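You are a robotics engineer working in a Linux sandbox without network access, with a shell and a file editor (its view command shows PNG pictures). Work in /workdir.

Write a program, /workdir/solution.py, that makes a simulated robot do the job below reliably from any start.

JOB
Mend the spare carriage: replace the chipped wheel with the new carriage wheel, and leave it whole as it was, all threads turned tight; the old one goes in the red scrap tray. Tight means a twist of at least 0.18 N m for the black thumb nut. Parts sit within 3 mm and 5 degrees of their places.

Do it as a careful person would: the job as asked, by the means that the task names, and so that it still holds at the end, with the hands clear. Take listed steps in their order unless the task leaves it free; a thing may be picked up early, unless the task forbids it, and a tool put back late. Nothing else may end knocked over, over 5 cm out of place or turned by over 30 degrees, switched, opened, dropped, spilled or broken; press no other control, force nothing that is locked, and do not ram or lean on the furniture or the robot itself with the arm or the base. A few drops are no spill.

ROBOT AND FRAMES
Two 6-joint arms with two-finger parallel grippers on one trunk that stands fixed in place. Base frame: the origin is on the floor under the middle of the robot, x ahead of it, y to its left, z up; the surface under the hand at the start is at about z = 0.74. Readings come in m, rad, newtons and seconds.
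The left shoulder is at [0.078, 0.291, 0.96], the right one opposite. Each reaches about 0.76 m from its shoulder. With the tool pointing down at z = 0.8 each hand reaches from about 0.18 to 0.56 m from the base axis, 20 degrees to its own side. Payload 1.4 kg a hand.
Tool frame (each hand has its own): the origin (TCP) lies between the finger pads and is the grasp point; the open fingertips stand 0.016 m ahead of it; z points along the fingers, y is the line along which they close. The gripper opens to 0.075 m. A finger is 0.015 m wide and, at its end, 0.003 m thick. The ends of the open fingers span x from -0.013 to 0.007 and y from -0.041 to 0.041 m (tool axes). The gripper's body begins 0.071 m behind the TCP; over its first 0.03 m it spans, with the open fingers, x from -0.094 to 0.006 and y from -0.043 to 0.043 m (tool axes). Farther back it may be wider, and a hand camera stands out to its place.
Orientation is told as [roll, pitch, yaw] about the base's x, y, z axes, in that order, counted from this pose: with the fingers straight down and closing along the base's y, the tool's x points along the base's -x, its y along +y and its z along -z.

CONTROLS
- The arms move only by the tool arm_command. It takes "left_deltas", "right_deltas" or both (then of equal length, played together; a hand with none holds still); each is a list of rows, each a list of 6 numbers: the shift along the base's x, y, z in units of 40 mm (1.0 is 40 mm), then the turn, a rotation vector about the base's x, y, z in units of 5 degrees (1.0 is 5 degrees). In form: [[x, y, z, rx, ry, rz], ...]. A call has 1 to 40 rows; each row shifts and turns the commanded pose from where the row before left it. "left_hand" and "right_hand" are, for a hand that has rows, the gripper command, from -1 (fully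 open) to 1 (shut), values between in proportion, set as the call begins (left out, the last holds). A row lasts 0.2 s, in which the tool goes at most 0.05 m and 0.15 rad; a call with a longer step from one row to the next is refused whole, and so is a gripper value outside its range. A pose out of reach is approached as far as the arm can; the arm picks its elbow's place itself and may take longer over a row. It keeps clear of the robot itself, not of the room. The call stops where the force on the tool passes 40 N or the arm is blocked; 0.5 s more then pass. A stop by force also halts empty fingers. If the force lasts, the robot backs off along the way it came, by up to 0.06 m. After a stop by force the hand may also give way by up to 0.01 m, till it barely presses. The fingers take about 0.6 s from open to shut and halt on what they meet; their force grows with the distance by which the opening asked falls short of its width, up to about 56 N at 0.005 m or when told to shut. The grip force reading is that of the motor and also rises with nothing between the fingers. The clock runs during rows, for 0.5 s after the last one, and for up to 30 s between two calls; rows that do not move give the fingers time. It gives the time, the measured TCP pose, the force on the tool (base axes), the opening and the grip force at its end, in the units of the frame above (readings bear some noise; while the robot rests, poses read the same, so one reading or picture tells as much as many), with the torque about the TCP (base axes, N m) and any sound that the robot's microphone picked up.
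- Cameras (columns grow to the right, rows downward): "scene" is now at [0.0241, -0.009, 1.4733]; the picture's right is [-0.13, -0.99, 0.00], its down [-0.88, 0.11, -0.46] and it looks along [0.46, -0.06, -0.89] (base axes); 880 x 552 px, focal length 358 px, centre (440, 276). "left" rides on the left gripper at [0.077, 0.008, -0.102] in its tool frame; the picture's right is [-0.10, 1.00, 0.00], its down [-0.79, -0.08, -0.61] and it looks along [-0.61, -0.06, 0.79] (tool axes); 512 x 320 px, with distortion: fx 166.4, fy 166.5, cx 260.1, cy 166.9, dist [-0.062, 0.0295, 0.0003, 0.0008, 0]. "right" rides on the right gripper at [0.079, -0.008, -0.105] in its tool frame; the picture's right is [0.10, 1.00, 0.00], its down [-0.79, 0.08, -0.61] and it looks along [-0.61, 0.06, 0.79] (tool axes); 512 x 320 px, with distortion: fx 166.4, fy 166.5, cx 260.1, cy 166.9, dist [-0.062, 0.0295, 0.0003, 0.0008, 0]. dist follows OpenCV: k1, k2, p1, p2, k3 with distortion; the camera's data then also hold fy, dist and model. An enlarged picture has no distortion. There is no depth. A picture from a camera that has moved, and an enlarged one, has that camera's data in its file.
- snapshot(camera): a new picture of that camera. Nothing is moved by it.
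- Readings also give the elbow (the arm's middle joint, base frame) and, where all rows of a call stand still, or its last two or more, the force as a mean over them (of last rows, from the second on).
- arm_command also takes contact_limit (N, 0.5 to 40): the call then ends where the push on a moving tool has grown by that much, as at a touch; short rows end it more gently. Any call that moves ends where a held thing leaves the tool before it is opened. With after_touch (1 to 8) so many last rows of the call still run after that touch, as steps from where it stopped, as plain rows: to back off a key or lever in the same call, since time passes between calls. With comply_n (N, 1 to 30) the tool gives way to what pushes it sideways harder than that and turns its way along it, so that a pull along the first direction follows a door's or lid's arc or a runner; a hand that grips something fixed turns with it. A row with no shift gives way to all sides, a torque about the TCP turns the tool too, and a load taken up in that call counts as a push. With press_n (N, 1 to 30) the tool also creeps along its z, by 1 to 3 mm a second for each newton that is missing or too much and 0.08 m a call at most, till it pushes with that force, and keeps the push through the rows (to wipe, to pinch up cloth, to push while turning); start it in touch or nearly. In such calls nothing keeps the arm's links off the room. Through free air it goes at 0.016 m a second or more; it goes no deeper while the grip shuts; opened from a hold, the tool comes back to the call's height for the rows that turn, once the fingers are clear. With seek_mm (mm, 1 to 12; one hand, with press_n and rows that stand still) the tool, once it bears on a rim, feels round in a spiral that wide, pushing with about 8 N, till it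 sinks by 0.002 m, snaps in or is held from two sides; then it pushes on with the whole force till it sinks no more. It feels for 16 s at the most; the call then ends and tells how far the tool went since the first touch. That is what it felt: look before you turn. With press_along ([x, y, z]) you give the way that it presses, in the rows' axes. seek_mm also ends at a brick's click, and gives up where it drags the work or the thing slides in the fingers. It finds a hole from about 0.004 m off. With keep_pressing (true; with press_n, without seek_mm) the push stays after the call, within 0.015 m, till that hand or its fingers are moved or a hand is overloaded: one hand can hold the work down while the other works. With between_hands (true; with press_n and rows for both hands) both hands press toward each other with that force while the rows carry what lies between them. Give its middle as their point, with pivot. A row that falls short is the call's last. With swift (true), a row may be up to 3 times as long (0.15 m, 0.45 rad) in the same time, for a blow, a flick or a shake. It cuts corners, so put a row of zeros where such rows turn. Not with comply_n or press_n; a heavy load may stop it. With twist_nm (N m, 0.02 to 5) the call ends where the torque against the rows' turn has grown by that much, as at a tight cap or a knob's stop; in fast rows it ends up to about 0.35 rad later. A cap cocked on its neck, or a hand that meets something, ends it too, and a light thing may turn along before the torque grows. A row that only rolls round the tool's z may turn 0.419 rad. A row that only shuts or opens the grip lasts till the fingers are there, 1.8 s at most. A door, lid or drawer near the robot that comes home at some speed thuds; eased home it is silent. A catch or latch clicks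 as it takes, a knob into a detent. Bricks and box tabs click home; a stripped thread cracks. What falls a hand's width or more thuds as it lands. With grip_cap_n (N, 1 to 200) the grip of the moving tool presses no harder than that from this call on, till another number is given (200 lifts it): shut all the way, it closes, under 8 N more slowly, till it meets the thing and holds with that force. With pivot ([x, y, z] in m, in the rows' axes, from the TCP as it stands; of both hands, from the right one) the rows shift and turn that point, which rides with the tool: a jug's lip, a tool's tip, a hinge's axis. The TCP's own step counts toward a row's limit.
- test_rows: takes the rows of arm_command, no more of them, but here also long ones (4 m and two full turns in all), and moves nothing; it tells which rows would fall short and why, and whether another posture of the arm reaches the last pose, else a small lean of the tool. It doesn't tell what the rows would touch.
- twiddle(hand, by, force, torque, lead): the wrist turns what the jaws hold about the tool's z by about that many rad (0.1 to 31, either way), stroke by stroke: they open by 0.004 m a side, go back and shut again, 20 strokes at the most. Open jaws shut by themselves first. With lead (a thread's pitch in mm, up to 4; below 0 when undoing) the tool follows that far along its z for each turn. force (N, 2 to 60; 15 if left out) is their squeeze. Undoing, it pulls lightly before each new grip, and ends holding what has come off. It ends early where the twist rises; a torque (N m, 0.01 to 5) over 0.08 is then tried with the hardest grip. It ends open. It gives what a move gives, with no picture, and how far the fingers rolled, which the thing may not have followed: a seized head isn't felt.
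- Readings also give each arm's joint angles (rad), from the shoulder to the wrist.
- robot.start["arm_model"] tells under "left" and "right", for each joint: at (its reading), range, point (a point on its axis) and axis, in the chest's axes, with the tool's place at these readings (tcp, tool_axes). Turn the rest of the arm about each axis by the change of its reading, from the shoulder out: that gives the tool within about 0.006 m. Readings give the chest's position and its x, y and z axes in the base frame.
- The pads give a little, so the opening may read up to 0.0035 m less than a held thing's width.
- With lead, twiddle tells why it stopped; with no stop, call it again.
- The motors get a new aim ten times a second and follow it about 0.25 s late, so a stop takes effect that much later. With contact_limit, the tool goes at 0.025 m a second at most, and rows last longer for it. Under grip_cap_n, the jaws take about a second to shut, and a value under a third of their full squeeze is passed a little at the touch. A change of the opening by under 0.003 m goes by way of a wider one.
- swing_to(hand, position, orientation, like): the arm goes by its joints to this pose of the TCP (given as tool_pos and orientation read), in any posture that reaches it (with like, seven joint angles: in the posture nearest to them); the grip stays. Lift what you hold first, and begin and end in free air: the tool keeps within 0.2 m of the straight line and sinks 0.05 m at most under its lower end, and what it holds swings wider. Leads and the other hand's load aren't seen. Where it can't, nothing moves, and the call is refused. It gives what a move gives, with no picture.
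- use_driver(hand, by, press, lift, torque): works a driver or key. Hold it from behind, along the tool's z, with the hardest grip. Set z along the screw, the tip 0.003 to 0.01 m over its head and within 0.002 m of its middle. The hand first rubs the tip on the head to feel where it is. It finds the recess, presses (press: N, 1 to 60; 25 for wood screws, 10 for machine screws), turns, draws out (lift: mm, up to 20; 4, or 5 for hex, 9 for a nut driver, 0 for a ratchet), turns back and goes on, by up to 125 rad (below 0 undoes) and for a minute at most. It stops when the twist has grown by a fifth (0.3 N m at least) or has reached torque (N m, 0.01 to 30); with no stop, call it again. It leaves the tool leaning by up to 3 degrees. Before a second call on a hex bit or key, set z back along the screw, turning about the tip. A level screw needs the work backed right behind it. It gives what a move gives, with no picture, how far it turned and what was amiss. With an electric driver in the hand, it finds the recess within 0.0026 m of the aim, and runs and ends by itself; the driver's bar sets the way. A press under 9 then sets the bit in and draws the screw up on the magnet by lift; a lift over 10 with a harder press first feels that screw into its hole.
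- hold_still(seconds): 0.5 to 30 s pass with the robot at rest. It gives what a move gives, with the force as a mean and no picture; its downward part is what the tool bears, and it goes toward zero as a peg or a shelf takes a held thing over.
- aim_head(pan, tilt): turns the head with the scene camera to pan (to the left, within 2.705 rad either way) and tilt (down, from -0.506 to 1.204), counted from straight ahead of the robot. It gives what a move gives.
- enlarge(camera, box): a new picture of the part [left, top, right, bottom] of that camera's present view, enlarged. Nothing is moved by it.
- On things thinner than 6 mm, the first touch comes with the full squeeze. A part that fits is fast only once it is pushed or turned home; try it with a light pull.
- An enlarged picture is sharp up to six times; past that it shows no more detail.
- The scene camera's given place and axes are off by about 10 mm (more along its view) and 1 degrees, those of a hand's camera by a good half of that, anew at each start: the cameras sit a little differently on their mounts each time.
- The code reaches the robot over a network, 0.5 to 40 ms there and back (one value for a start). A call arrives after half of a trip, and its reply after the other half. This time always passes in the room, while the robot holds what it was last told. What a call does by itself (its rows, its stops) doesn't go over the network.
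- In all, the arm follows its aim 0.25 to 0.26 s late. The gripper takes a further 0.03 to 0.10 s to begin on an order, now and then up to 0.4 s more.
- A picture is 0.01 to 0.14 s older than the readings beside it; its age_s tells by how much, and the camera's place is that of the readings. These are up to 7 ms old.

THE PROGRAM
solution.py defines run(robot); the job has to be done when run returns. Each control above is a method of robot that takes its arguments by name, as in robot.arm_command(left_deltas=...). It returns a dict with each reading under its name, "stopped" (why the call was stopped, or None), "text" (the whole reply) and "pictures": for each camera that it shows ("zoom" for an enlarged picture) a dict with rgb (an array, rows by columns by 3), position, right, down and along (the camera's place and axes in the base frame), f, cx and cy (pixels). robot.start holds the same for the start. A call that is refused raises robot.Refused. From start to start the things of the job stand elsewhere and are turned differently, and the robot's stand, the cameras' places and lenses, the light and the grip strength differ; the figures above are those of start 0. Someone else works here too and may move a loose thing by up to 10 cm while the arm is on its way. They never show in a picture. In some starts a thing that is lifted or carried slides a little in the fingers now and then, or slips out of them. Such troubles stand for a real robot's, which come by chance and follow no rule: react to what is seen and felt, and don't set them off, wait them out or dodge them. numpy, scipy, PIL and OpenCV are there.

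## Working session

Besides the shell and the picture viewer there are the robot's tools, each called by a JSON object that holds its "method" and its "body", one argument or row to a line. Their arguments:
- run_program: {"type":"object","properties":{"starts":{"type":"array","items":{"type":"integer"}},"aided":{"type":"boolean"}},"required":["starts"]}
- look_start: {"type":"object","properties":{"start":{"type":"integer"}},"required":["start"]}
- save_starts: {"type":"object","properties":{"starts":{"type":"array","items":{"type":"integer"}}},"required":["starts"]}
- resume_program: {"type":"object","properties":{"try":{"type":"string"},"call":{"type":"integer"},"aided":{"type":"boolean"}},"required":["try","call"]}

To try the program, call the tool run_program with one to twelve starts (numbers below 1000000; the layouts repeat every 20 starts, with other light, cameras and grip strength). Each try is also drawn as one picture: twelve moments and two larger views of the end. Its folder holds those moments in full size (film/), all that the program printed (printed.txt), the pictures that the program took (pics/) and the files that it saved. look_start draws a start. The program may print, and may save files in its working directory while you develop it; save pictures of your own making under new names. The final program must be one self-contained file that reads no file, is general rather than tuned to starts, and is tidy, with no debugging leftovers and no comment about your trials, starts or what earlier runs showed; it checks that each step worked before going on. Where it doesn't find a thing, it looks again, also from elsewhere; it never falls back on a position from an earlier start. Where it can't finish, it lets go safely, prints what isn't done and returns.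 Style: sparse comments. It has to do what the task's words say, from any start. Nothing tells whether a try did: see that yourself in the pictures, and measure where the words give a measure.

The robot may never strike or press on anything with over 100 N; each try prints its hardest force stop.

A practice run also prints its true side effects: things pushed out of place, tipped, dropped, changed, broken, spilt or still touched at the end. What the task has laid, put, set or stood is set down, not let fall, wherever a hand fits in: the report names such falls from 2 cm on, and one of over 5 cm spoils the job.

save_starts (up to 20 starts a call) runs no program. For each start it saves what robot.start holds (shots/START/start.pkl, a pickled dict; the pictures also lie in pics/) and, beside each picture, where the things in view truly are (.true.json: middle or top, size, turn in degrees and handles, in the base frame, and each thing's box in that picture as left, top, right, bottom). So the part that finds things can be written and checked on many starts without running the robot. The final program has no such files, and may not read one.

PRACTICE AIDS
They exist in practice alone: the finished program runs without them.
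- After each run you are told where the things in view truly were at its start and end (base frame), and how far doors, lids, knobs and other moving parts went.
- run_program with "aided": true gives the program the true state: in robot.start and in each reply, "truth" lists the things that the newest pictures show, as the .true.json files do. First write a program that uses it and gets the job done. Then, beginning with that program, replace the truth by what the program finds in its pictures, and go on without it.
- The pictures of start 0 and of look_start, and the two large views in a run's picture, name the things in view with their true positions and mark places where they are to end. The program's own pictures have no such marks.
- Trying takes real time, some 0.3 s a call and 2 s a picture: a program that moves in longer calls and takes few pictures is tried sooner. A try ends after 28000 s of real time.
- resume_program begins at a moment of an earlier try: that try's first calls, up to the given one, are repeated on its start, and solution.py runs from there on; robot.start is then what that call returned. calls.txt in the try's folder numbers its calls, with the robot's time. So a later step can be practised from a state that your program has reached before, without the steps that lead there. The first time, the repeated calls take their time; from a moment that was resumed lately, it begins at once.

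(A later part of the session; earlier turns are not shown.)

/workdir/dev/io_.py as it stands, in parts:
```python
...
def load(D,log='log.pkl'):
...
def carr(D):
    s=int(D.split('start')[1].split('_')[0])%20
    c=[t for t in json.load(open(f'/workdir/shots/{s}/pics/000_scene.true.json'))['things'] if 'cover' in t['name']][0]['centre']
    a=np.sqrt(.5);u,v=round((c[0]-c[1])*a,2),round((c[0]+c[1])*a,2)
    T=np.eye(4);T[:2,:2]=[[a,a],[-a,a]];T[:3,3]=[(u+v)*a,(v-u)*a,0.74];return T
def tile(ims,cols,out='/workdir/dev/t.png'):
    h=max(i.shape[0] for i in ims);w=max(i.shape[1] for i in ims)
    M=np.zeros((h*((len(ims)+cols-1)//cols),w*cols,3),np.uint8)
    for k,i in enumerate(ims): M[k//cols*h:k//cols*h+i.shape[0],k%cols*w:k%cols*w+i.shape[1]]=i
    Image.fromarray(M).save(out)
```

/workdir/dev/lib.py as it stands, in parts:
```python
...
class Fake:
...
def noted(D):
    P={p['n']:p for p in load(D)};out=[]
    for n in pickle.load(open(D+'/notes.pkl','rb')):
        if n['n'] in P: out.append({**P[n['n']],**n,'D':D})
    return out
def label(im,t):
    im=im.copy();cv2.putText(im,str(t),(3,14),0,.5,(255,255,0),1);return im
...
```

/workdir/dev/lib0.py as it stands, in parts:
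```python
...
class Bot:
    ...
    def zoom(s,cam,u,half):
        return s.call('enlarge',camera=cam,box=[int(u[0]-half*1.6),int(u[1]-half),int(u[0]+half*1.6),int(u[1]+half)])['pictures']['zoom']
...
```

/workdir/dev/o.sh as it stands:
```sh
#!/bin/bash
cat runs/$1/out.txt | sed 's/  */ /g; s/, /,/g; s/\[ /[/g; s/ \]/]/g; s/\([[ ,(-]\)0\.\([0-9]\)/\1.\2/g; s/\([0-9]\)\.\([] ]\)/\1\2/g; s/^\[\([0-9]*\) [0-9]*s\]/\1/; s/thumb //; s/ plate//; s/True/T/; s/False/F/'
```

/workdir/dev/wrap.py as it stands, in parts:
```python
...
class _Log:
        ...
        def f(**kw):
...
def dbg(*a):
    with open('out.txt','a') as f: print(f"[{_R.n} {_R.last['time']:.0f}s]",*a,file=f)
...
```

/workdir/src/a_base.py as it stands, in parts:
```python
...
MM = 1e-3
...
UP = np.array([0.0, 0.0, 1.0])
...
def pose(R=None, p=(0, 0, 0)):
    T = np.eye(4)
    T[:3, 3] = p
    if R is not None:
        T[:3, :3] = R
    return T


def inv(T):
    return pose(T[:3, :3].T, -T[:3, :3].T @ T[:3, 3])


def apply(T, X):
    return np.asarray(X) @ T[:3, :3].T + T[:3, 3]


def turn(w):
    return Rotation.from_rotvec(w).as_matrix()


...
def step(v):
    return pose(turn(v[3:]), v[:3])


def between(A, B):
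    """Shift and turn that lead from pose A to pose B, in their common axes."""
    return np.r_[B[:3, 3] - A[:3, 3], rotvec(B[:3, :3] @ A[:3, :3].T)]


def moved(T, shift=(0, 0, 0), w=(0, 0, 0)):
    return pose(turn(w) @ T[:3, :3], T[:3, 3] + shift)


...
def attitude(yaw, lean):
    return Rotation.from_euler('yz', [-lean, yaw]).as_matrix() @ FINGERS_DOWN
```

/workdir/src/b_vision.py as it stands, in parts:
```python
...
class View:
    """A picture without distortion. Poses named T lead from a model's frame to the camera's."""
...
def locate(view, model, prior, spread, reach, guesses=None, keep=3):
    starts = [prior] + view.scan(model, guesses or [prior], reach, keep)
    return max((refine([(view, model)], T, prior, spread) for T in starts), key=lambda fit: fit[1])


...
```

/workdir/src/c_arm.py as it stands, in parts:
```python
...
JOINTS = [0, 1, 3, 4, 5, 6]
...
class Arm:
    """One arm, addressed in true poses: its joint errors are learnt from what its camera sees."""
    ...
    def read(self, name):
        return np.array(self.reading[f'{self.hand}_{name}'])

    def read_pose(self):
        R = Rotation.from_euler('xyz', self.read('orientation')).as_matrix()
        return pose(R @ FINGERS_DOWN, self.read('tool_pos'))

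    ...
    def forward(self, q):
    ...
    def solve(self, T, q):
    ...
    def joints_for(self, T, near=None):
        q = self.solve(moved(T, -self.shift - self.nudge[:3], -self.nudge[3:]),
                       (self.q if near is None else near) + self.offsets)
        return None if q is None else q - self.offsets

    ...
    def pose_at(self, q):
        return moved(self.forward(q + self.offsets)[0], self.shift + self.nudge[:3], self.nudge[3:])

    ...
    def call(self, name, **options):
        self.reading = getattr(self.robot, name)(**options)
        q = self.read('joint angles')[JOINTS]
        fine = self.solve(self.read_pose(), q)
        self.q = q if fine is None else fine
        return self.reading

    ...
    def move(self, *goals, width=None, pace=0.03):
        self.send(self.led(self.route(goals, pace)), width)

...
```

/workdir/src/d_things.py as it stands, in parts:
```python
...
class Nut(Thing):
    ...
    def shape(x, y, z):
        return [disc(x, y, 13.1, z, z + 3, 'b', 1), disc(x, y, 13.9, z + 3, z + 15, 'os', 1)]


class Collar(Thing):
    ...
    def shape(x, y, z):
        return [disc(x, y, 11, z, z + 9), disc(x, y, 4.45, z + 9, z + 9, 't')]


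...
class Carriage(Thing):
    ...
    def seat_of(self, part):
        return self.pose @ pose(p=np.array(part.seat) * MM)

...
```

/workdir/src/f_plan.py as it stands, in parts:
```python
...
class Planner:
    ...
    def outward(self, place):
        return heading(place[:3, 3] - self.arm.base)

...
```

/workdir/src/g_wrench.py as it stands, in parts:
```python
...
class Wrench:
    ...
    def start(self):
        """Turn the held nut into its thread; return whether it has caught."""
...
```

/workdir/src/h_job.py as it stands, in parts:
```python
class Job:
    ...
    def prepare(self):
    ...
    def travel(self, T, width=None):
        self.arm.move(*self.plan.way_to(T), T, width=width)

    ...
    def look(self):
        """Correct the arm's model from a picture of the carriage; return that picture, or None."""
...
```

```bash
cd /workdir && cat > dev/c9.py <<'E'
exec(open('/workdir/dev/lib.py').read())
D='/workdir/runs/'+sys.argv[1];L=pickle.load(open(D+'/log.pkl','rb'));arm=Arm(Fake(D),'left')
for k in sys.argv[2:]:
    k=int(k);n,name,kw,e,last=L[k-1];prev=L[k-2][4]
    for l in (prev,last): print(l['time'],l['left_tool_pos'],l['left_orientation'],l['left_joint angles'],l['left_contact_force'],l['left_wrist_torque'])
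    print(e['stopped'])
    arm.reading=prev;T=arm.read_pose();q=arm.read('joint angles')[JOINTS]
    for i,r in enumerate(kw['left_deltas']):
        T=moved(T,np.array(r[:3])*.04,np.radians(5)*np.array(r[3:]));q2=arm.solve(T,q);q=q if q2 is None else q2
        m=int(e['stopped'].split('row ')[1].split()[0]) if e['stopped'] else None
        if m is None or m-5<=i+1<=m+1 or i==len(kw['left_deltas'])-1: print('  ',i+1,(T[:3,3]*1000).round(),q2)
E
python3 dev/c9.py 013_start0 129; python3 dev/c9.py 013_start6 228 247 250;  python3 dev/c9.py 013_start13 288 289 311; python3 - <<'E'
import json
for t in json.load(open('/workdir/shots/0/pics/000_scene.true.json'))['things']:
    if not any(k in t['name'] for k in ('wheel','nut','collar')): print(t)
E
```

```text
331.4 [0.4374, 0.0109, 0.857] [-0.077, -0.251, -0.543] [0.627, 0.796, 0.0, 1.192, 0.897, 1.515, 0.08] [-0.7, -0.1, -0.4] [0.0, 0.0, -0.01]
337.1 [0.4091, 0.4905, 0.8106] [-0.085, -0.283, 0.555] [-0.536, 0.548, 0.0, 1.815, 0.494, 1.491, 0.019] [0.3, 0.3, -0.7] [0.01, 0.01, 0.02]
stopped in row 26 (left hand): the force on the tool passed its limit at 40 N (the readings are from after the stop); the commanded pose is now the measured one
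   21 [405. 497. 860.] [-0.55  0.5   1.67  0.73  1.51  0.02]
   22 [400. 494. 840.] [-0.55  0.52  1.73  0.67  1.51  0.02]
   23 [399. 494. 811.] [-0.55  0.57  1.78  0.57  1.51  0.02]
   24 [399. 493. 782.] [-0.55  0.63  1.81  0.47  1.51  0.02]
   25 [399. 493. 767.] [-0.55  0.66  1.83  0.43  1.51  0.02]
   26 [399. 493. 767.] [-0.55  0.66  1.83  0.43  1.51  0.02]
   27 [399. 493. 767.] [-0.55  0.66  1.83  0.43  1.51  0.02]
485.3 [0.7229, 0.1125, 0.8313] [0.388, -0.803, -0.834] [0.293, 1.372, 0.0, 0.417, 0.48, 1.552, -0.365] [-2.6, 0.0, -0.2] [0.01, -0.05, -0.02]
489.1 [0.5937, 0.1406, 0.8806] [-0.025, -0.576, -0.283] [0.283, 0.819, 0.0, 1.129, 0.618, 1.546, 0.0] [-1.8, 0.1, -0.9] [0.0, 0.01, 0.02]
stopped in row 14 (left hand): the arm was blocked; the commanded pose is now the measured one
   9 [611. 141. 882.] [ 0.28  0.87  1.04  0.63  1.55 -0.01]
   10 [601. 142. 885.] [0.28 0.85 1.06 0.65 1.55 0.01]
   11 [601. 142. 885.] [0.28 0.85 1.06 0.65 1.55 0.01]
   12 [601. 142. 885.] [0.28 0.85 1.06 0.65 1.55 0.01]
   13 [601. 142. 885.] [0.28 0.85 1.06 0.65 1.55 0.01]
   14 [601. 142. 885.] [0.28 0.85 1.06 0.65 1.55 0.01]
517.9 [0.605, 0.1368, 0.8841] [-0.026, -0.588, -0.277] [0.284, 0.866, 0.0, 1.035, 0.653, 1.548, 0.005] [-0.7, -0.8, 0.3] [0.01, 0.02, -0.02]
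523.2 [0.7143, 0.1168, 0.7653] [0.344, -0.747, -0.799] [0.291, 1.477, 0.0, 0.428, 0.428, 1.553, -0.365] [3.5, -1.3, -0.9] [0.02, 0.04, 0.0]
stopped in row 15 (left hand): the arm was blocked; the commanded pose is now the measured one
   10 [710. 112. 847.] [ 0.3   1.22  0.66  0.4   1.56 -0.38]
   11 [713. 111. 834.] [ 0.3   1.25  0.64  0.38  1.56 -0.38]
   12 [717. 110. 808.] [ 0.3   1.33  0.6   0.35  1.56 -0.38]
   13 [720. 109. 794.] [ 0.3   1.38  0.56  0.34  1.56 -0.38]
   14 [720. 109. 794.] [ 0.3   1.38  0.56  0.34  1.56 -0.38]
   15 [720. 109. 794.] [ 0.3   1.38  0.56  0.34  1.56 -0.38]
528.7 [0.6068, 0.1366, 0.9132] [-0.018, -0.663, -0.283] [0.286, 0.782, 0.0, 1.101, 0.597, 1.555, 0.002] [-4.6, 1.3, -1.2] [-0.02, -0.04, -0.02]
530.1 [0.5966, 0.1395, 0.8953] [-0.017, -0.611, -0.283] [0.286, 0.791, 0.0, 1.134, 0.607, 1.555, 0.002] [-2.8, 1.0, -1.9] [-0.03, -0.03, -0.03]
stopped in row 2 (left hand): the arm was blocked; the commanded pose is now the measured one
   1 [607. 137. 913.] [0.29 0.78 1.1  0.6  1.55 0.  ]
   2 [607. 137. 913.] [0.29 0.78 1.1  0.6  1.55 0.  ]
593.9 [0.5918, -0.1248, 0.7811] [0.578, 0.16, -2.553] [0.735, 1.447, 0.0, 0.445, 0.654, 1.567, -1.864] [1.5, -1.0, -0.1] [0.02, 0.04, 0.01]
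596.4 [0.5962, -0.1294, 0.837] [0.616, 0.171, -2.55] [0.735, 1.424, 0.0, 0.291, 0.791, 1.566, -1.868] [0.8, -0.3, 1.1] [-0.02, 0.07, 0.01]
stopped in row 6 (left hand): the arm was blocked; the commanded pose is now the measured one
   1 [ 589. -123.  783.] [ 0.73  1.5   0.32  0.76  1.56 -1.86]
   2 [ 590. -124.  792.] [ 0.73  1.5   0.28  0.79  1.56 -1.86]
   3 [ 590. -123.  799.] None
   4 [ 590. -123.  806.] None
   5 [ 587. -121.  797.] None
   6 [ 587. -121.  801.] None
596.4 [0.5962, -0.1294, 0.837] [0.616, 0.171, -2.55] [0.735, 1.424, 0.0, 0.291, 0.791, 1.566, -1.868] [0.8, -0.3, 1.1] [-0.02, 0.07, 0.01]
602.6 [0.4516, -0.0156, 0.8328] [-0.098, -0.553, -0.69] [0.642, 0.681, 0.0, 1.56, 0.353, 1.449, -0.04] [-2.0, 0.5, -0.1] [0.01, 0.0, -0.02]
stopped in row 26 (left hand): the arm was blocked; the commanded pose is now the measured one
   21 [479. -33. 887.] [ 0.66  0.7   1.32  0.52  1.52 -0.06]
   22 [475. -31. 888.] [ 0.66  0.68  1.35  0.52  1.52 -0.01]
   23 [475. -31. 888.] [ 0.66  0.68  1.35  0.52  1.52 -0.01]
   24 [475. -31. 888.] [ 0.66  0.68  1.35  0.52  1.52 -0.01]
   25 [475. -31. 888.] [ 0.66  0.68  1.35  0.52  1.52 -0.01]
   26 [475. -31. 888.] [ 0.66  0.68  1.35  0.52  1.52 -0.01]
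639.3 [0.5966, -0.1308, 0.7962] [0.665, 0.18, -2.541] [0.737, 1.339, 0.0, 0.656, 0.461, 1.566, -1.864] [-2.2, 1.0, 0.2] [0.01, 0.02, -0.02]
642.5 [0.6036, -0.1354, 0.7748] [0.654, 0.18, -2.543] [0.733, 1.504, 0.0, 0.398, 0.564, 1.564, -1.868] [0.6, -0.3, -0.4] [-0.01, -0.03, -0.02]
stopped in row 10 (left hand): the arm was blocked; the commanded pose is now the measured one
   5 [ 612. -133.  802.] [ 0.72  1.42  0.49  0.51  1.56 -1.87]
   6 [ 604. -134.  783.] [ 0.74  1.46  0.47  0.53  1.57 -1.85]
   7 [ 610. -133.  798.] [ 0.72  1.43  0.49  0.52  1.56 -1.87]
   8 [ 605. -134.  786.] [ 0.73  1.45  0.47  0.53  1.57 -1.85]
   9 [ 609. -133.  795.] [ 0.73  1.43  0.48  0.52  1.56 -1.86]
   10 [ 608. -134.  792.] [ 0.73  1.44  0.48  0.52  1.57 -1.86]
{'name': 'carriage cover plate', 'centre': [0.41, 0.057, 0.802], 'size': [0.136, 0.09, 0.03], 'yaw': -45.0, 'tilt': 0, 'foot_top_z': [0.787, 0.817], 'box': [354, 229, 425, 294]}
{'name': 'red scrap tray', 'top': [0.578, -0.086, 0.744], 'size': [0.096, 0.116], 'yaw': -35.0}
{'name': 'letter y cutout', 'centre': [0.207, 0.394, 0.748], 'size': [0.034, 0.044, 0.016], 'yaw': -51.0, 'tilt': 0, 'foot_top_z': [0.74, 0.756], 'box': [209, 361, 234, 386]}
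{'name': 'red scrap tray', 'centre': [0.578, -0.086, 0.755], 'size': [0.11, 0.13, 0.03], 'yaw': -35.0, 'tilt': 0, 'foot_top_z': [0.74, 0.77], 'box': [414, 175, 475, 231]}
{'name': 'letter o cutout', 'centre': [0.262, 0.448, 0.748], 'size': [0.034, 0.044, 0.016], 'yaw': -50.0, 'tilt': 0, 'foot_top_z': [0.74, 0.756], 'box': [188, 340, 215, 364]}
{'name': 'letter a cutout', 'centre': [0.157, 0.444, 0.748], 'size': [0.034, 0.044, 0.016], 'yaw': -35.0, 'tilt': 0, 'foot_top_z': [0.74, 0.756]}
{'name': 'letter m cutout', 'centre': [0.316, 0.503, 0.748], 'size': [0.038, 0.044, 0.016], 'yaw': -41.0, 'tilt': 0, 'foot_top_z': [0.74, 0.756], 'box': [163, 315, 196, 343]}
{'name': 'leaflet', 'centre': [0.629, 0.36, 0.873], 'size': [0.42, 0.193, 0.265], 'yaw': -33.0, 'tilt': 0, 'foot_top_z': [0.74, 1.005], 'box': [144, 46, 346, 284]}
{'name': 'letter c cutout', 'centre': [0.211, 0.499, 0.748], 'size': [0.034, 0.044, 0.016], 'yaw': -57.0, 'tilt': 0, 'foot_top_z': [0.74, 0.756], 'box': [156, 367, 184, 390]}
```

```bash
cd /workdir && cat > solution.py <<'E'
import numpy as np,time
np.set_printoptions(precision=3,suppress=True,linewidth=200)
def run(robot):
    print(robot.start['left_joint angles'],robot.start['left_tool_pos'])
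    for k in range(8):
        p=robot.enlarge(camera='left',box=[130,0,386,160])['pictures']['zoom']
        print(k,np.array(p['position']),np.array(p['along']),p.get('age_s'))
        time.sleep(0.07)
    for k in range(4):
        r=robot.hold_still(seconds=0.5);print(r['time'],r['left_joint angles'],r['left_contact_force'],r['stopped'])
        robot.enlarge(camera='left',box=[130,0,386,160])
E
```

```text
(no output)
```

{"method": "resume_program", "body": {
  "try": "013_start13",
  "call": 434
}}

```text
start 13: the program ran to its end; ended at 859 s after 16 calls; force stops 0; side effects: none; picture: runs/014_start13/film.png
truly, at the start (base frame, m): carriage wheel middle [0.516, 0.215, 0.747], turned 85.0 degrees; carriage wheel middle [0.461, -0.045, 0.779], turned -45.0 degrees; carriage wheel middle [0.512, 0.006, 0.779], turned -45.0 degrees; carriage wheel middle [0.43, 0.088, 0.779], turned -45.0 degrees; carriage cover plate middle [0.445, 0.021, 0.802], turned -45.0 degrees; black thumb nut middle [0.41, 0.057, 0.81], turned -45.0 degrees; black thumb nut middle [0.481, -0.014, 0.81], turned -45.0 degrees; chipped wheel middle [0.379, 0.037, 0.779], turned -45.0 degrees; red scrap tray top [0.584, -0.149, 0.744], turned -52.0 degrees; letter y cutout middle [0.242, 0.359, 0.748], turned -51.0 degrees; red scrap tray middle [0.584, -0.149, 0.755], turned -52.0 degrees; letter o cutout middle [0.297, 0.413, 0.748], turned -50.0 degrees; letter a cutout middle [0.192, 0.409, 0.748], turned -35.0 degrees; letter c cutout middle [0.247, 0.463, 0.748], turned -57.0 degrees; letter m cutout middle [0.351, 0.467, 0.748], turned -41.0 degrees
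truly, at the end (base frame, m): carriage wheel middle [0.379, 0.037, 0.779], turned 96.0 degrees; carriage wheel middle [0.461, -0.045, 0.779], turned 40.0 degrees; carriage wheel middle [0.512, 0.006, 0.779], turned -45.0 degrees; carriage wheel middle [0.43, 0.088, 0.779], turned -45.0 degrees; carriage cover plate middle [0.445, 0.021, 0.802], turned -45.0 degrees; brass collar middle [0.409, 0.056, 0.797], turned -45.0 degrees; brass collar middle [0.481, -0.014, 0.797], turned -38.0 degrees; black thumb nut middle [0.394, 0.178, 0.748], turned -43.0 degrees; black thumb nut middle [0.481, -0.014, 0.818], turned -117.0 degrees; chipped wheel middle [0.58, -0.137, 0.751], turned -153.0 degrees; red scrap tray top [0.558, -0.122, 0.744], turned -52.0 degrees; red scrap tray middle [0.558, -0.122, 0.755], turned -52.0 degrees; leaflet middle [0.764, 0.268, 0.873], turned -59.0 degrees; letter y cutout middle [0.242, 0.359, 0.748], turned -51.0 degrees
[0.546, 1.264, 0.0, 0.286, 1.433, 1.208, -0.815] [0.4919, 0.0028, 0.8622]
0 [0.49  0.115 0.929] [ 0.009 -0.866 -0.5  ] 0.027
1 [0.49  0.115 0.927] [ 0.007 -0.865 -0.502] 0.017
2 [0.49  0.115 0.924] [ 0.005 -0.864 -0.504] 0.04
3 [0.49  0.115 0.92 ] [ 0.002 -0.861 -0.508] 0.021
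4 [0.489 0.116 0.916] [-0.003 -0.859 -0.513] 0.044
5 [0.489 0.116 0.914] [-0.006 -0.857 -0.516] 0.014
6 [0.488 0.116 0.913] [-0.009 -0.855 -0.519] 0.027
7 [0.488 0.116 0.913] [-0.009 -0.855 -0.519] 0.017
856.1 [0.546, 1.286, 0.0, 0.274, 1.426, 1.208, -0.815] [0.9, -1.1, 0.0] None
857.1 [0.546, 1.286, 0.0, 0.274, 1.426, 1.208, -0.815] [0.4, -1.1, -1.0] None
858.1 [0.546, 1.286, 0.0, 0.281, 1.426, 1.208, -0.815] [0.4, -0.3, -0.1] None
859.1 [0.546, 1.286, 0.0, 0.281, 1.426, 1.208, -0.815] [1.5, -0.1, -0.5] None
```

```bash
cd /workdir && python3 - <<'E'
exec(open('dev/lib.py').read())
fs=sorted(glob.glob('runs/014_start13/pics/*zoom.png'))[-12:]
print([f[-12:] for f in fs])
tile([label(cv2.resize(np.array(Image.open(f).convert('RGB')),(320,200)),k) for k,f in enumerate(fs)],4)
E
python3 dev/c9.py 013_start13 434 436
```

```text
['487_zoom.png', '488_zoom.png', '489_zoom.png', '490_zoom.png', '491_zoom.png', '492_zoom.png', '493_zoom.png', '494_zoom.png', '496_zoom.png', '499_zoom.png', '501_zoom.png', '503_zoom.png']
852.9 [0.4944, 0.0013, 0.8251] [-0.114, -0.391, -1.374] [0.546, 1.131, 0.0, 0.7, 1.122, 1.208, -0.815] [0.5, -1.0, -1.3] [0.04, -0.02, 0.02]
854.4 [0.4918, 0.0028, 0.862] [-0.136, -0.372, -1.367] [0.546, 1.264, 0.0, 0.286, 1.433, 1.208, -0.815] [-0.2, -0.2, -0.4] [0.01, 0.01, -0.03]
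None
   1 [497.  -0. 839.] [ 0.55  1.15  0.61  1.19  1.21 -0.82]
   2 [496.   0. 841.] [ 0.55  1.17  0.56  1.23  1.21 -0.82]
   3 [495.   1. 847.] [ 0.55  1.2   0.49  1.29  1.21 -0.82]
   4 [495.   1. 857.] [ 0.55  1.23  0.37  1.37  1.21 -0.82]
   5 [495.   1. 862.] None
854.4 [0.4918, 0.0028, 0.862] [-0.136, -0.372, -1.367] [0.546, 1.264, 0.0, 0.286, 1.433, 1.208, -0.815] [-0.2, -0.2, -0.4] [0.01, 0.01, -0.03]
858.2 [0.4386, 0.0361, 0.903] [-0.038, -0.321, -0.618] [0.595, 0.637, 0.0, 1.285, 0.901, 1.525, -0.023] [-2.1, 2.1, -0.3] [-0.05, -0.01, -0.03]
None
   1 [486.   8. 868.] [ 0.54  1.16  0.47  1.37  1.21 -0.82]
   2 [482.  12. 871.] [ 0.54  1.1   0.58  1.32  1.21 -0.82]
   3 [478.  11. 873.] [ 0.55  1.05  0.66  1.27  1.23 -0.76]
   4 [473.  15. 877.] [ 0.56  0.99  0.77  1.21  1.26 -0.66]
   5 [468.  18. 881.] [ 0.56  0.93  0.85  1.16  1.3  -0.56]
   6 [463.  21. 885.] [ 0.57  0.89  0.91  1.13  1.34 -0.46]
   7 [461.  23. 887.] [ 0.57  0.87  0.94  1.12  1.37 -0.41]
   8 [458.  25. 888.] [ 0.57  0.84  0.99  1.08  1.38 -0.36]
   9 [451.  28. 891.] [ 0.58  0.78  1.09  1.02  1.42 -0.26]
   10 [445.  32. 893.] [ 0.58  0.72  1.17  0.97  1.46 -0.16]
   11 [439.  36. 896.] [ 0.59  0.68  1.24  0.94  1.5  -0.06]
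   12 [435.  37. 897.] [ 0.59  0.65  1.28  0.92  1.52 -0.01]
   13 [435.  37. 897.] [ 0.59  0.65  1.28  0.92  1.52 -0.01]
   14 [435.  37. 897.] [ 0.59  0.65  1.28  0.92  1.52 -0.01]
   15 [435.  37. 897.] [ 0.59  0.65  1.28  0.92  1.52 -0.01]
   16 [435.  37. 897.] [ 0.59  0.65  1.28  0.92  1.52 -0.01]
```

View /workdir/dev/t.png

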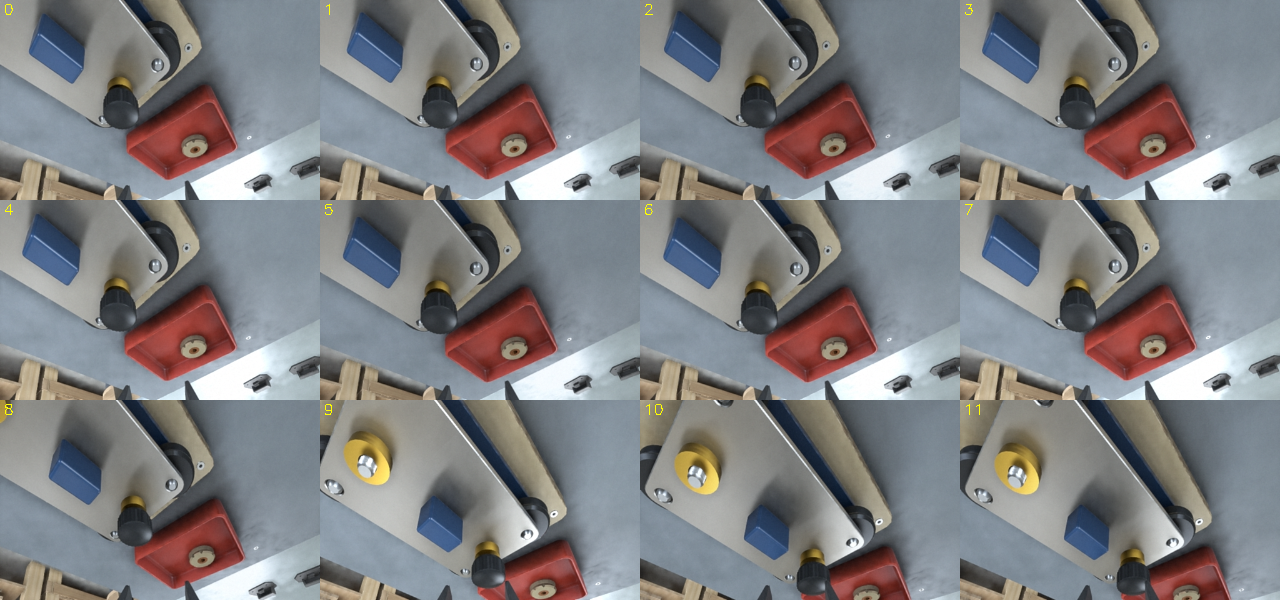

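```bash
cd /workdir && cat > dev/c10.py <<'E'
exec(open('/workdir/dev/lib.py').read())
L=pickle.load(open('/workdir/runs/013_start13/log.pkl','rb'))
for k in (435,437,439): print(k,[(t['name'][-6:],t['box']) for t in L[k-1][3]['truth'] if 'box' in t and ('nut' in t['name'] or 'collar' in t['name'] or 'chipped' in t['name'])])
for D in sorted(glob.glob('/workdir/runs/01[23]_*')):
    L=pickle.load(open(D+'/log.pkl','rb'));arm=Arm(Fake(D),'left');T=arm.forward(arm.q)[0];q=arm.q;out=[];t=0
    for n,name,kw,e,last in L:
        if 'left_deltas' in kw:
            m=9
            for r in kw['left_deltas']:
                T=moved(T,np.array(r[:3])*.04,np.radians(5)*np.array(r[3:]));q2=arm.solve(T,q);q=q if q2 is None else q2;m=min(m,-1 if q2 is None else q[2])
            arm.reading=last;qr=arm.read('joint angles')[JOINTS]
            dev=np.abs(qr-q)[1:3].max()
            if m<.42 or e['stopped'] and 'blocked' in e['stopped']: out.append(f"{n}:{m:.2f}/{dev:.2f}/{last['time']-t-.2*len(kw['left_deltas'])-.5:.1f}"+('B' if e['stopped'] else ''))
            if e['stopped'] or 'out of reach' in e['text']: T=arm.read_pose();q=qr
        t=last['time']
    print(D[-11:],' '.join(out))
print(arm.limits)
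E
python3 dev/c10.py
```

```text
435 []
437 []
439 []
012_start15 
/012_start2 304:0.41/0.03/0.6
/012_start5 176:0.41/0.08/0.2 180:0.31/0.14/0.2 182:0.39/0.02/0.4 308:-1.00/0.12/-0.0 311:-1.00/0.11/1.1 314:-1.00/0.11/1.2 315:-1.00/0.11/0.0
/013_start0 
013_start11 347:0.27/0.03/0.1
013_start12 
013_start13 267:0.35/0.14/0.1 288:0.40/0.10/0.8B 289:0.53/0.21/0.5B 311:0.64/0.26/0.7B 312:0.31/0.11/0.1 434:-1.00/0.07/0.0 436:-1.00/0.17/0.1 441:-1.00/0.22/1.1 442:-1.00/0.49/0.0 443:-1.00/0.55/-0.0 444:-1.00/0.54/0.6 446:-1.00/0.25/-0.0 447:-1.00/0.49/0.0 448:-1.00/0.51/0.0 449:0.29/0.52/0.8 451:-1.00/0.25/0.1 452:-1.00/0.49/0.0 453:0.28/0.47/-0.0 454:0.26/0.55/0.0 455:0.26/0.53/0.7 457:-1.00/0.26/0.0 458:-1.00/0.54/0.0 459:-1.00/0.53/-0.0 460:-1.00/0.52/0.8 462:-1.00/0.28/0.0 463:-1.00/0.48/0.0 464:0.27/0.48/-0.0 465:0.34/0.48/0.0 466:0.34/0.48/0.1 467:0.34/0.48/0.6 469:-1.00/0.27/0.0 470:-1.00/0.53/0.2 471:0.32/0.51/0.0 472:0.34/0.49/0.8 474:-1.00/0.28/-0.0 475:-1.00/0.53/0.0 476:-1.00/0.50/-0.0 477:-1.00/0.50/0.8 479:-1.00/0.30/0.1 480:-1.00/0.55/0.1 481:-1.00/0.55/0.0 482:-1.00/0.56/0.8 484:-1.00/0.30/0.1 485:-1.00/0.57/0.0 486:-1.00/0.57/-0.0 487:-1.00/0.56/0.6 489:-1.00/0.29/-0.0 490:-1.00/0.54/0.0 491:-1.00/0.52/0.0 492:-1.00/0.52/-0.0 493:-1.00/0.52/0.1 494:-1.00/0.52/0.8 496:-1.00/0.31/0.0 497:-1.00/0.29/0.1 498:-1.00/0.31/-0.1 499:-1.00/0.33/0.1 500:-1.00/0.33/0.8 502:-1.00/0.27/0.0 503:-1.00/0.52/0.0 504:-1.00/0.52/0.1 505:-1.00/0.51/0.8 507:-1.00/0.31/-0.0 508:-1.00/0.55/0.0 509:-1.00/0.54/0.0 510:-1.00/0.52/0.7 512:-1.00/0.31/-0.0 513:-1.00/0.54/0.0 514:-1.00/0.54/0.0 515:-1.00/0.54/-0.0 516:-1.00/0.54/0.0 517:-1.00/0.54/1.0 519:-1.00/0.28/-0.0 520:-1.00/0.30/0.8 522:-1.00/0.31/0.1 523:-1.00/0.53/0.0 524:-1.00/0.51/-0.0 525:-1.00/0.49/0.8 527:-1.00/0.31/-0.0 528:-1.00/0.31/0.0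 529:-1.00/0.33/0.0 530:-1.00/0.33/0.8 532:-1.00/0.30/0.2 533:-1.00/0.53/0.0 534:-1.00/0.53/0.1 535:-1.00/0.54/0.6 537:-1.00/0.31/-0.0 538:-1.00/0.55/0.0 539:-1.00/0.51/0.0 540:-1.00/0.52/0.6 541:0.41/0.12/0.0 542:-1.00/0.31/-0.0 543:-1.00/0.33/0.0 544:-1.00/0.34/0.2 545:-1.00/0.36/0.0 546:-1.00/0.35/0.7 548:-1.00/0.30/-0.0 549:-1.00/0.32/0.0 550:-1.00/0.36/0.0 551:-1.00/0.36/0.8 553:-1.00/0.31/-0.0 554:-1.00/0.56/0.1 555:-1.00/0.55/0.0 556:-1.00/0.54/0.6 558:-1.00/0.31/0.0 559:-1.00/0.33/0.0 560:-1.00/0.33/-0.0 561:-1.00/0.33/1.0 563:-1.00/0.32/0.1 564:-1.00/0.35/0.0 565:-1.00/0.33/-0.0 566:-1.00/0.32/0.8 567:0.39/0.15/0.9
013_start14 344:0.39/0.14/0.2
013_start16 
013_start17 309:0.37/0.05/0.1
013_start18 
013_start19 
/013_start5 167:0.42/0.08/0.2 288:0.42/0.06/0.7
/013_start6 159:0.37/0.08/0.1 227:0.32/0.10/0.1 228:0.54/0.08/0.5B 247:0.56/0.13/1.8B 248:0.35/0.01/0.1 249:0.44/0.07/0.6B 250:1.10/0.03/0.5B 270:0.43/0.09/0.7B 271:0.45/0.05/0.5B
/013_start9 332:0.39/0.03/0.0
[[-2.58  3.02]
 [-1.54  2.06]
 [ 0.03  3.05]
 [-1.54  1.54]
 [ 0.03  3.11]
 [-2.06  2.06]]
```

```bash
cd /workdir && cat > dev/c11.py <<'E'
exec(open('/workdir/dev/lib.py').read())
D='/workdir/runs/013_start13';N={n['n']:n for n in noted(D)};n=N[435]
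arm=Arm(Fake(D),'left');C=n['C'];c=Carriage();c.nuts[0].seated=c.nuts[1].seated=False;model=c.shape()
fs=sorted(glob.glob('/workdir/runs/014_start13/pics/*zoom.png'))[-12:]
print('believed',n['tool'][:3,3]*1000,arm.solve(n['tool'],arm.zero))
for f in [fs[i] for i in (11,9,8,7,0)]:
    j=json.load(open(f[:-4]+'.json'));j['rgb']=np.array(Image.open(f).convert('RGB'));v=View(j)
    G=[inv(moved(n['tool'],np.array([0,y,z])*MM)@pose(turn([0,p,0]))@n['mount'])@C for p in np.arange(-.3,.31,.1) for y in (-40,-20,0,20,40) for z in (-40,-20,0,20,40,60)]
    T,q=locate(v,model,G[0],[.1]*3+[.5]*3,60,G,10)
    tool=C@inv(T)@inv(n['mount']);print(f[-12:],round(q,2),between(n['tool'],tool)*1000,arm.solve(tool,arm.zero))
E
python3 dev/c11.py;  python3 dev/c9.py 013_start13 441 442 443| grep -v '^   '; bash dev/o.sh 013_start13 | awk '$1>=445 && $1<=610' | cut -c1-90 | awk 'NR<4||NR>19'
```

```text
believed [471.97  -0.21 863.59] [ 0.58  0.88  1.03  0.97  1.24 -0.8 ]
503_zoom.png 0.87 [-15.39   9.14 -15.01   7.32   7.7   -0.64] [ 0.58  0.81  1.2   0.87  1.24 -0.8 ]
499_zoom.png 0.87 [-11.41   6.35 -10.15  -1.22  -6.51  -1.02] [ 0.59  0.81  1.18  0.87  1.24 -0.8 ]
496_zoom.png 0.8 [ 10.6   -9.1   20.66 -57.22 -91.62  -1.19] [ 0.59  0.81  1.09  0.87  1.24 -0.8 ]
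494_zoom.png 0.76 [  21.07  -16.42   29.87  -70.75 -111.88   -3.82] [ 0.59  0.84  1.    0.9   1.24 -0.8 ]
487_zoom.png 0.76 [ 19.96 -15.6   34.03 -62.51 -99.07  -3.53] [ 0.59  0.86  0.95  0.94  1.24 -0.8 ]
859.6 [0.427, 0.0435, 0.8889] [-0.033, -0.266, -0.616] [0.597, 0.642, 0.0, 1.325, 0.911, 1.532, -0.017] [-1.7, 1.3, -0.9] [0.0, -0.01, 0.02]
864.4 [0.4887, -0.0017, 0.8574] [0.054, -0.363, 0.15] [0.649, 1.054, 0.0, 0.717, 1.15, 1.868, 0.777] [1.1, 0.0, 0.8] [0.0, -0.02, 0.0]
None
864.4 [0.4887, -0.0017, 0.8574] [0.054, -0.363, 0.15] [0.649, 1.054, 0.0, 0.717, 1.15, 1.868, 0.777] [1.1, 0.0, 0.8] [0.0, -0.02, 0.0]
866.5 [0.4865, -0.0011, 0.8238] [0.07, -0.349, 0.143] [0.651, 1.08, 0.0, 0.798, 1.063, 1.868, 0.777] [-0.5, 0.8, -0.2] [0.01, -0.04, 0.0]
None
866.5 [0.4865, -0.0011, 0.8238] [0.07, -0.349, 0.143] [0.651, 1.08, 0.0, 0.798, 1.063, 1.868, 0.777] [-0.5, 0.8, -0.2] [0.01, -0.04, 0.0]
867.8 [0.4879, 0.0007, 0.8239] [0.068, -0.349, 0.147] [0.648, 1.079, 0.0, 0.801, 1.061, 1.866, 0.775] [1.2, -0.8, 0.0] [0.01, 0.02, 0.01]
None
445 do 0 6.4 [2.3 3.3 6.5] -.79 .0272 .08 .05
450 do 1 6.1 [2.2 4.3 5.2] -.78 .0263 .06 .06
456 do 2 5.8 [1.3 4.2 5.9] -.79 .0272 .03 .03
547 do 19 .4 [2.7 3.6 -.2] -.78 .0268 .01 .01
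552 do 20 .1 [1.3 5.5 -2.7] -.79 .0268 .06 .04
557 do 21 0 [2.2 5.5 1] -.78 .027 .09 .09
562 do 22 0 [2.4 5.4 -1.6] -.78 .0265 .08 .08
567 do 23 0 [2.7 4 .3] -.78 .0268 .18 .18
578 tight [17 26 11 32 23 32 36 41 45]
583 fit nut .63 [3.4 0 -7.2 -0 .1 -.6] T
584 look .98 [-4.2 -.9 -.8 5.5 -8.6 -6.2]
584 at nut T [470.7 -7 800.8] err [.5 -1 -.9] tilt 0
584 STEP screw a nut tight
586 fit nut 1.0 [-1.2 3.9 -.1 0 0 .8] T
586 at nut F [382 188.2 737.3] err [-3.9 .9 -2.4] tilt 0
590 landed [-2.8 1 -2.7] [.5 1.4 .7]
591 gripped .0268
594 look .94 [4.5 .7 1.3 -3.3 2 6.8]
595 fit nut 1.0 [.5 -.5 -.7 -.2 -.2 0] T
595 in hand err [1.1 .2 .3] tilt 0
599 in [1.3 .5 .6] [1.1 .6 -.7]
601 started 7.2 [-0 1.5 7.6] .0266
605 fit nut .83 [1.2 .7 8.3 -0 .2 .2] T
606 look .89 [-1.9 -1.2 -.6 -1.4 -4.2 -.7]
606 at nut F [400.6 66.1 809.7] err [.4 .2 -0] tilt 0
```

```bash
cd /workdir && cat > dev/c12.py <<'E'
exec(open('/workdir/dev/lib.py').read())
import re
def fixes(D):
    N={n['n']:n for n in pickle.load(open(D+'/notes.pkl','rb'))};Lg=pickle.load(open(D+'/log.pkl','rb'));arm=Arm(Fake(D),'left')
    L=open(D+'/out.txt').read().split('\n');C=[n['C'] for n in N.values() if 'C' in n][0];W=carr(D)@inv(C);F=[];P=[]
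    def q_at(k):
        arm.reading=Lg[k-1][4];return arm.solve(arm.read_pose(),arm.read('joint angles')[JOINTS])
    for l in L:
        if '  look ' in l:
            k=int(l.split()[0][1:]);d=np.array(l.split('look')[1].split('[')[1].strip(' ]').split(),float)/1000
            F.append((q_at(k),W@moved(N[k]['tool'],d[:3],d[3:]),k))
        if ' err [' in l and 'tray' not in l:
            k=int(l.split()[0][1:]);e=np.array(l.split(' err [')[1].split(']')[0].split(),float)/1000
            if k in N and np.linalg.norm(e)<.025: P.append((q_at(k),apply(W,N[k]['tool'][:3,3])-e,k,e))
    return arm,[f for f in F if f[0] is not None],[p for p in P if p[0] is not None]
MODELS={'joint':(6,lambda a,x,q:a.forward(q+x)[0]),'joint+shift':(9,lambda a,x,q:moved(a.forward(q+x[:6])[0],x[6:])),
 'tool':(6,lambda a,x,q:a.forward(q)[0]@step(x)),'toolrot+shift':(6,lambda a,x,q:moved(a.forward(q)[0]@pose(turn(x[3:])),x[:3])),
 'jointrot':(9,lambda a,x,q:pose(a.forward(q+x[:6])[0][:3,:3],a.forward(q)[0][:3,3]+x[6:])),
 'both':(15,lambda a,x,q:moved(a.forward(q+x[:6])[0]@step(x[9:]),x[6:9]))}
def fitm(arm,F,P,m):
    n,f=MODELS[m]
    r1=lambda x:np.array([between(f(arm,x,q),T) for q,T,k in F]);r2=lambda x:np.array([p-f(arm,x,q)[:3,3] for q,p,k,e in P])
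    x=least_squares(lambda x:np.r_[(r1(x)/([.001]*3+[.004]*3)).ravel(),r2(x).ravel()/.001,x/.05],np.zeros(n),loss='soft_l1',f_scale=2).x
    return x,r1(x),r2(x)
if __name__=='__main__':
  for D in sorted(glob.glob('/workdir/runs/013_*')):
    arm,F,P=fixes(D);s=''
    for m in MODELS:
        x,a,b=fitm(arm,F,P,m);rms=lambda a:np.sqrt((a**2).sum(1).mean())*1000
        s+=f' {m} {rms(a[:,:3]):.1f}/{rms(a[:,3:]):.0f}/{rms(b):.1f}'
        if m=='joint+shift': xs=x
    print(D[-7:],s,(xs*1000).round().astype(int))
  print([(round(e,2),round(np.linalg.norm(apply(arm.forward(np.r_[0,1,e,1,1.5,0])[0]@inv(arm.home),arm.points[3])-np.r_[arm.base[:2],arm.points[1,2]]),4)) for e in (0,.12,.24,.36,.5,.7)])
E
python3 dev/c12.py
```

```text
_start0  joint 3.2/6/9.1 joint+shift 1.7/4/3.0 tool 5.9/52/9.2 toolrot+shift 2.2/52/9.2 jointrot 2.2/4/9.2 both 1.7/5/2.8 [ 14  -1  14  56  58 -46  18  -5   0]
start11  joint 1.7/6/2.5 joint+shift 1.3/5/1.8 tool 2.5/12/2.8 toolrot+shift 1.8/12/2.5 jointrot 1.8/5/2.5 both 1.3/6/1.7 [  5  11  -4 -27   6 -47  -6   0   4]
start12  joint 1.8/6/5.0 joint+shift 1.4/6/2.0 tool 7.9/34/9.0 toolrot+shift 4.5/34/7.8 jointrot 4.5/5/7.8 both 1.4/5/1.9 [  4  -1  14  39 -28 165  12  13   1]
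start13  joint 7.2/10/9.6 joint+shift 2.0/6/2.6 tool 7.4/56/11.4 toolrot+shift 4.0/56/10.5 jointrot 4.0/5/10.5 both 1.9/6/2.2 [  22   13   -6 -117   37   13  -28    6    6]
start14  joint 1.8/6/3.2 joint+shift 1.5/5/1.7 tool 2.5/16/3.2 toolrot+shift 1.9/16/3.0 jointrot 1.9/5/3.0 both 1.5/5/1.7 [ -1   1   1  27  15 -41   6  -4   0]
start16  joint 2.0/6/2.7 joint+shift 1.3/5/2.0 tool 1.6/21/2.2 toolrot+shift 1.3/21/2.2 jointrot 1.3/5/2.2 both 1.3/5/1.9 [ -2   2   9 -29 -26  -1  -3   4   3]
start17  joint 1.3/4/1.9 joint+shift 1.3/5/1.7 tool 1.6/12/2.2 toolrot+shift 1.8/12/2.1 jointrot 1.8/4/2.1 both 1.3/4/1.5 [ -6  -2   8  -4 -25 -35   2   1   1]
start18  joint 4.1/6/5.5 joint+shift 1.3/4/1.2 tool 4.7/42/4.6 toolrot+shift 2.6/42/5.4 jointrot 2.6/4/5.4 both 1.2/3/1.2 [ -6   2   0 -72 -26 -17 -16   2   3]
start19  joint 1.7/5/2.3 joint+shift 1.3/4/2.1 tool 1.5/16/2.0 toolrot+shift 1.2/16/1.9 jointrot 1.2/4/1.9 both 1.3/5/1.9 [  5  -6  16 -34   9 -17  -3   0   2]
_start5  joint 1.7/5/2.4 joint+shift 1.3/5/1.5 tool 1.6/18/2.3 toolrot+shift 1.5/18/2.2 jointrot 1.5/5/2.2 both 1.3/5/1.4 [11 -2 12  2 35  0  5 -2  2]
_start6  joint 7.0/14/9.4 joint+shift 1.4/5/3.8 tool 5.2/56/7.0 toolrot+shift 2.6/56/6.8 jointrot 2.6/4/6.8 both 1.3/6/3.6 [   7    5   -2 -110    8  -19  -28    1    5]
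_start9  joint 1.4/5/2.0 joint+shift 1.4/6/1.8 tool 1.5/8/1.9 toolrot+shift 1.7/8/1.7 jointrot 1.7/5/1.7 both 1.4/6/1.5 [  2  -2   3  -5  13 -49  -1  -3   0]
[(0, np.float64(0.5279)), (0.12, np.float64(0.5314)), (0.24, np.float64(0.533)), (0.36, np.float64(0.5326)), (0.5, np.float64(0.5298)), (0.7, np.float64(0.5213))]
```

```bash
cd /workdir && python3 - <<'E'
exec(open('dev/lib.py').read())
for s in (0,13,9):
    a=Arm(Fake(f'runs/013_start{s}'),'left');print(s,(a.points[:4]*1000).round().ravel())
E
cat > dev/e9.py <<'E'


def run(robot):
    job = Job(robot); job.prepare(); arm = job.arm; plan = job.plan
    seat = job.carriage.seat_of(job.carriage.nuts[1])
    arm.learn = lambda T: None
    def at(q2):
        for lean in np.arange(0.7, -0.5, -0.001):
            T = pose(attitude(plan.outward(seat) - 0.3, lean), seat[:3, 3] + UP * 0.12)
            if arm.joints_for(T, arm.zero) is None or arm.joints_for(T, arm.zero)[2] < q2: return P
            P = T
    job.travel(at(1.1), 0.075)
    dbg('offsets', arm.offsets * 1000, arm.shift * 1000, (arm.pose_at(arm.zero) - arm.home)[:3, 3] * 1000)
    for q2 in (1.0, .9, .8, .72, .65, .58, .52, .46, .4, .6, .9):
        try:
            arm.move(at(q2))
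        except Upset as e: dbg('UPSET', e)
        for k in range(2):
            dbg('q2', q2, ((arm.q - arm.aim) * 1000).round()[1:4])
            job.look()
            if not k: arm.call('hold_still', seconds=2.5)
E
cat src/*.py dev/e9.py dev/wrap.py > solution.py
```

```text
0 [  60.  300.  919.   78.  292.  960.  105.  279. 1222.  332.  170. 1226.]
13 [  60.  300.  919.   77.  290.  960.  136.  255. 1215.  353.  126. 1229.]
9 [  60.  300.  919.   78.  291.  960.  109.  276. 1222.  335.  164. 1225.]
```

{"method": "run_program", "body": {
  "starts": [13,0]
}}

```text
start 13: the program ran to its end; ended at 94 s after 60 calls; force stops 0; side effects: none; picture: runs/015_start13/film.png
truly, at the start (base frame, m): carriage wheel middle [0.516, 0.215, 0.747], turned 85.0 degrees; carriage wheel middle [0.461, -0.045, 0.779], turned -45.0 degrees; carriage wheel middle [0.512, 0.006, 0.779], turned -45.0 degrees; carriage wheel middle [0.43, 0.088, 0.779], turned -45.0 degrees; carriage cover plate middle [0.445, 0.021, 0.802], turned -45.0 degrees; black thumb nut middle [0.41, 0.057, 0.81], turned -45.0 degrees; black thumb nut middle [0.481, -0.014, 0.81], turned -45.0 degrees; chipped wheel middle [0.379, 0.037, 0.779], turned -45.0 degrees; red scrap tray top [0.584, -0.149, 0.744], turned -52.0 degrees; letter y cutout middle [0.242, 0.359, 0.748], turned -51.0 degrees; red scrap tray middle [0.584, -0.149, 0.755], turned -52.0 degrees; letter o cutout middle [0.297, 0.413, 0.748], turned -50.0 degrees; letter a cutout middle [0.192, 0.409, 0.748], turned -35.0 degrees; letter c cutout middle [0.247, 0.463, 0.748], turned -57.0 degrees; letter m cutout middle [0.351, 0.467, 0.748], turned -41.0 degrees
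truly, at the end (base frame, m): carriage wheel middle [0.516, 0.215, 0.747], turned 85.0 degrees; carriage wheel middle [0.461, -0.045, 0.779], turned -45.0 degrees; carriage wheel middle [0.512, 0.006, 0.779], turned -45.0 degrees; carriage wheel middle [0.43, 0.088, 0.779], turned -45.0 degrees; carriage cover plate middle [0.445, 0.021, 0.802], turned -45.0 degrees; brass collar middle [0.481, -0.014, 0.797], turned -45.0 degrees; black thumb nut middle [0.41, 0.057, 0.81], turned -45.0 degrees; black thumb nut middle [0.481, -0.014, 0.81], turned -45.0 degrees; chipped wheel middle [0.379, 0.037, 0.779], turned -45.0 degrees; red scrap tray top [0.584, -0.149, 0.744], turned -52.0 degrees; red scrap tray middle [0.584, -0.149, 0.755], turned -52.0 degrees; leaflet middle [0.764, 0.268, 0.873], turned -59.0 degrees

start 0: the program ran to its end; ended at 102 s after 60 calls; force stops 0; side effects: none; picture: runs/015_start0/film.png
truly, at the start (base frame, m): carriage wheel middle [0.267, 0.101, 0.747], turned 104.0 degrees; carriage wheel middle [0.426, -0.01, 0.779], turned -45.0 degrees; carriage wheel middle [0.477, 0.041, 0.779], turned -45.0 degrees; carriage wheel middle [0.395, 0.123, 0.779], turned -45.0 degrees; carriage cover plate middle [0.41, 0.057, 0.802], turned -45.0 degrees; black thumb nut middle [0.375, 0.092, 0.81], turned -45.0 degrees; black thumb nut middle [0.445, 0.021, 0.81], turned -45.0 degrees; chipped wheel middle [0.344, 0.072, 0.779], turned -45.0 degrees; red scrap tray top [0.578, -0.086, 0.744], turned -35.0 degrees; letter y cutout middle [0.207, 0.394, 0.748], turned -51.0 degrees; red scrap tray middle [0.578, -0.086, 0.755], turned -35.0 degrees; letter o cutout middle [0.262, 0.448, 0.748], turned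 -50.0 degrees; letter a cutout middle [0.157, 0.444, 0.748], turned -35.0 degrees; letter m cutout middle [0.316, 0.503, 0.748], turned -41.0 degrees; leaflet middle [0.629, 0.36, 0.873], turned -33.0 degrees; letter c cutout middle [0.211, 0.499, 0.748], turned -57.0 degrees
truly, at the end (base frame, m): carriage wheel middle [0.267, 0.101, 0.747], turned 104.0 degrees; carriage wheel middle [0.426, -0.01, 0.779], turned -45.0 degrees; carriage wheel middle [0.477, 0.041, 0.779], turned -45.0 degrees; carriage wheel middle [0.395, 0.123, 0.779], turned -45.0 degrees; carriage cover plate middle [0.41, 0.057, 0.802], turned -45.0 degrees; brass collar middle [0.445, 0.021, 0.797], turned -45.0 degrees; black thumb nut middle [0.375, 0.092, 0.81], turned -45.0 degrees; black thumb nut middle [0.445, 0.021, 0.81], turned -45.0 degrees; chipped wheel middle [0.344, 0.072, 0.779], turned -45.0 degrees; red scrap tray top [0.578, -0.086, 0.744], turned -35.0 degrees; red scrap tray middle [0.578, -0.086, 0.755], turned -35.0 degrees; leaflet middle [0.629, 0.36, 0.873], turned -33.0 degrees
```

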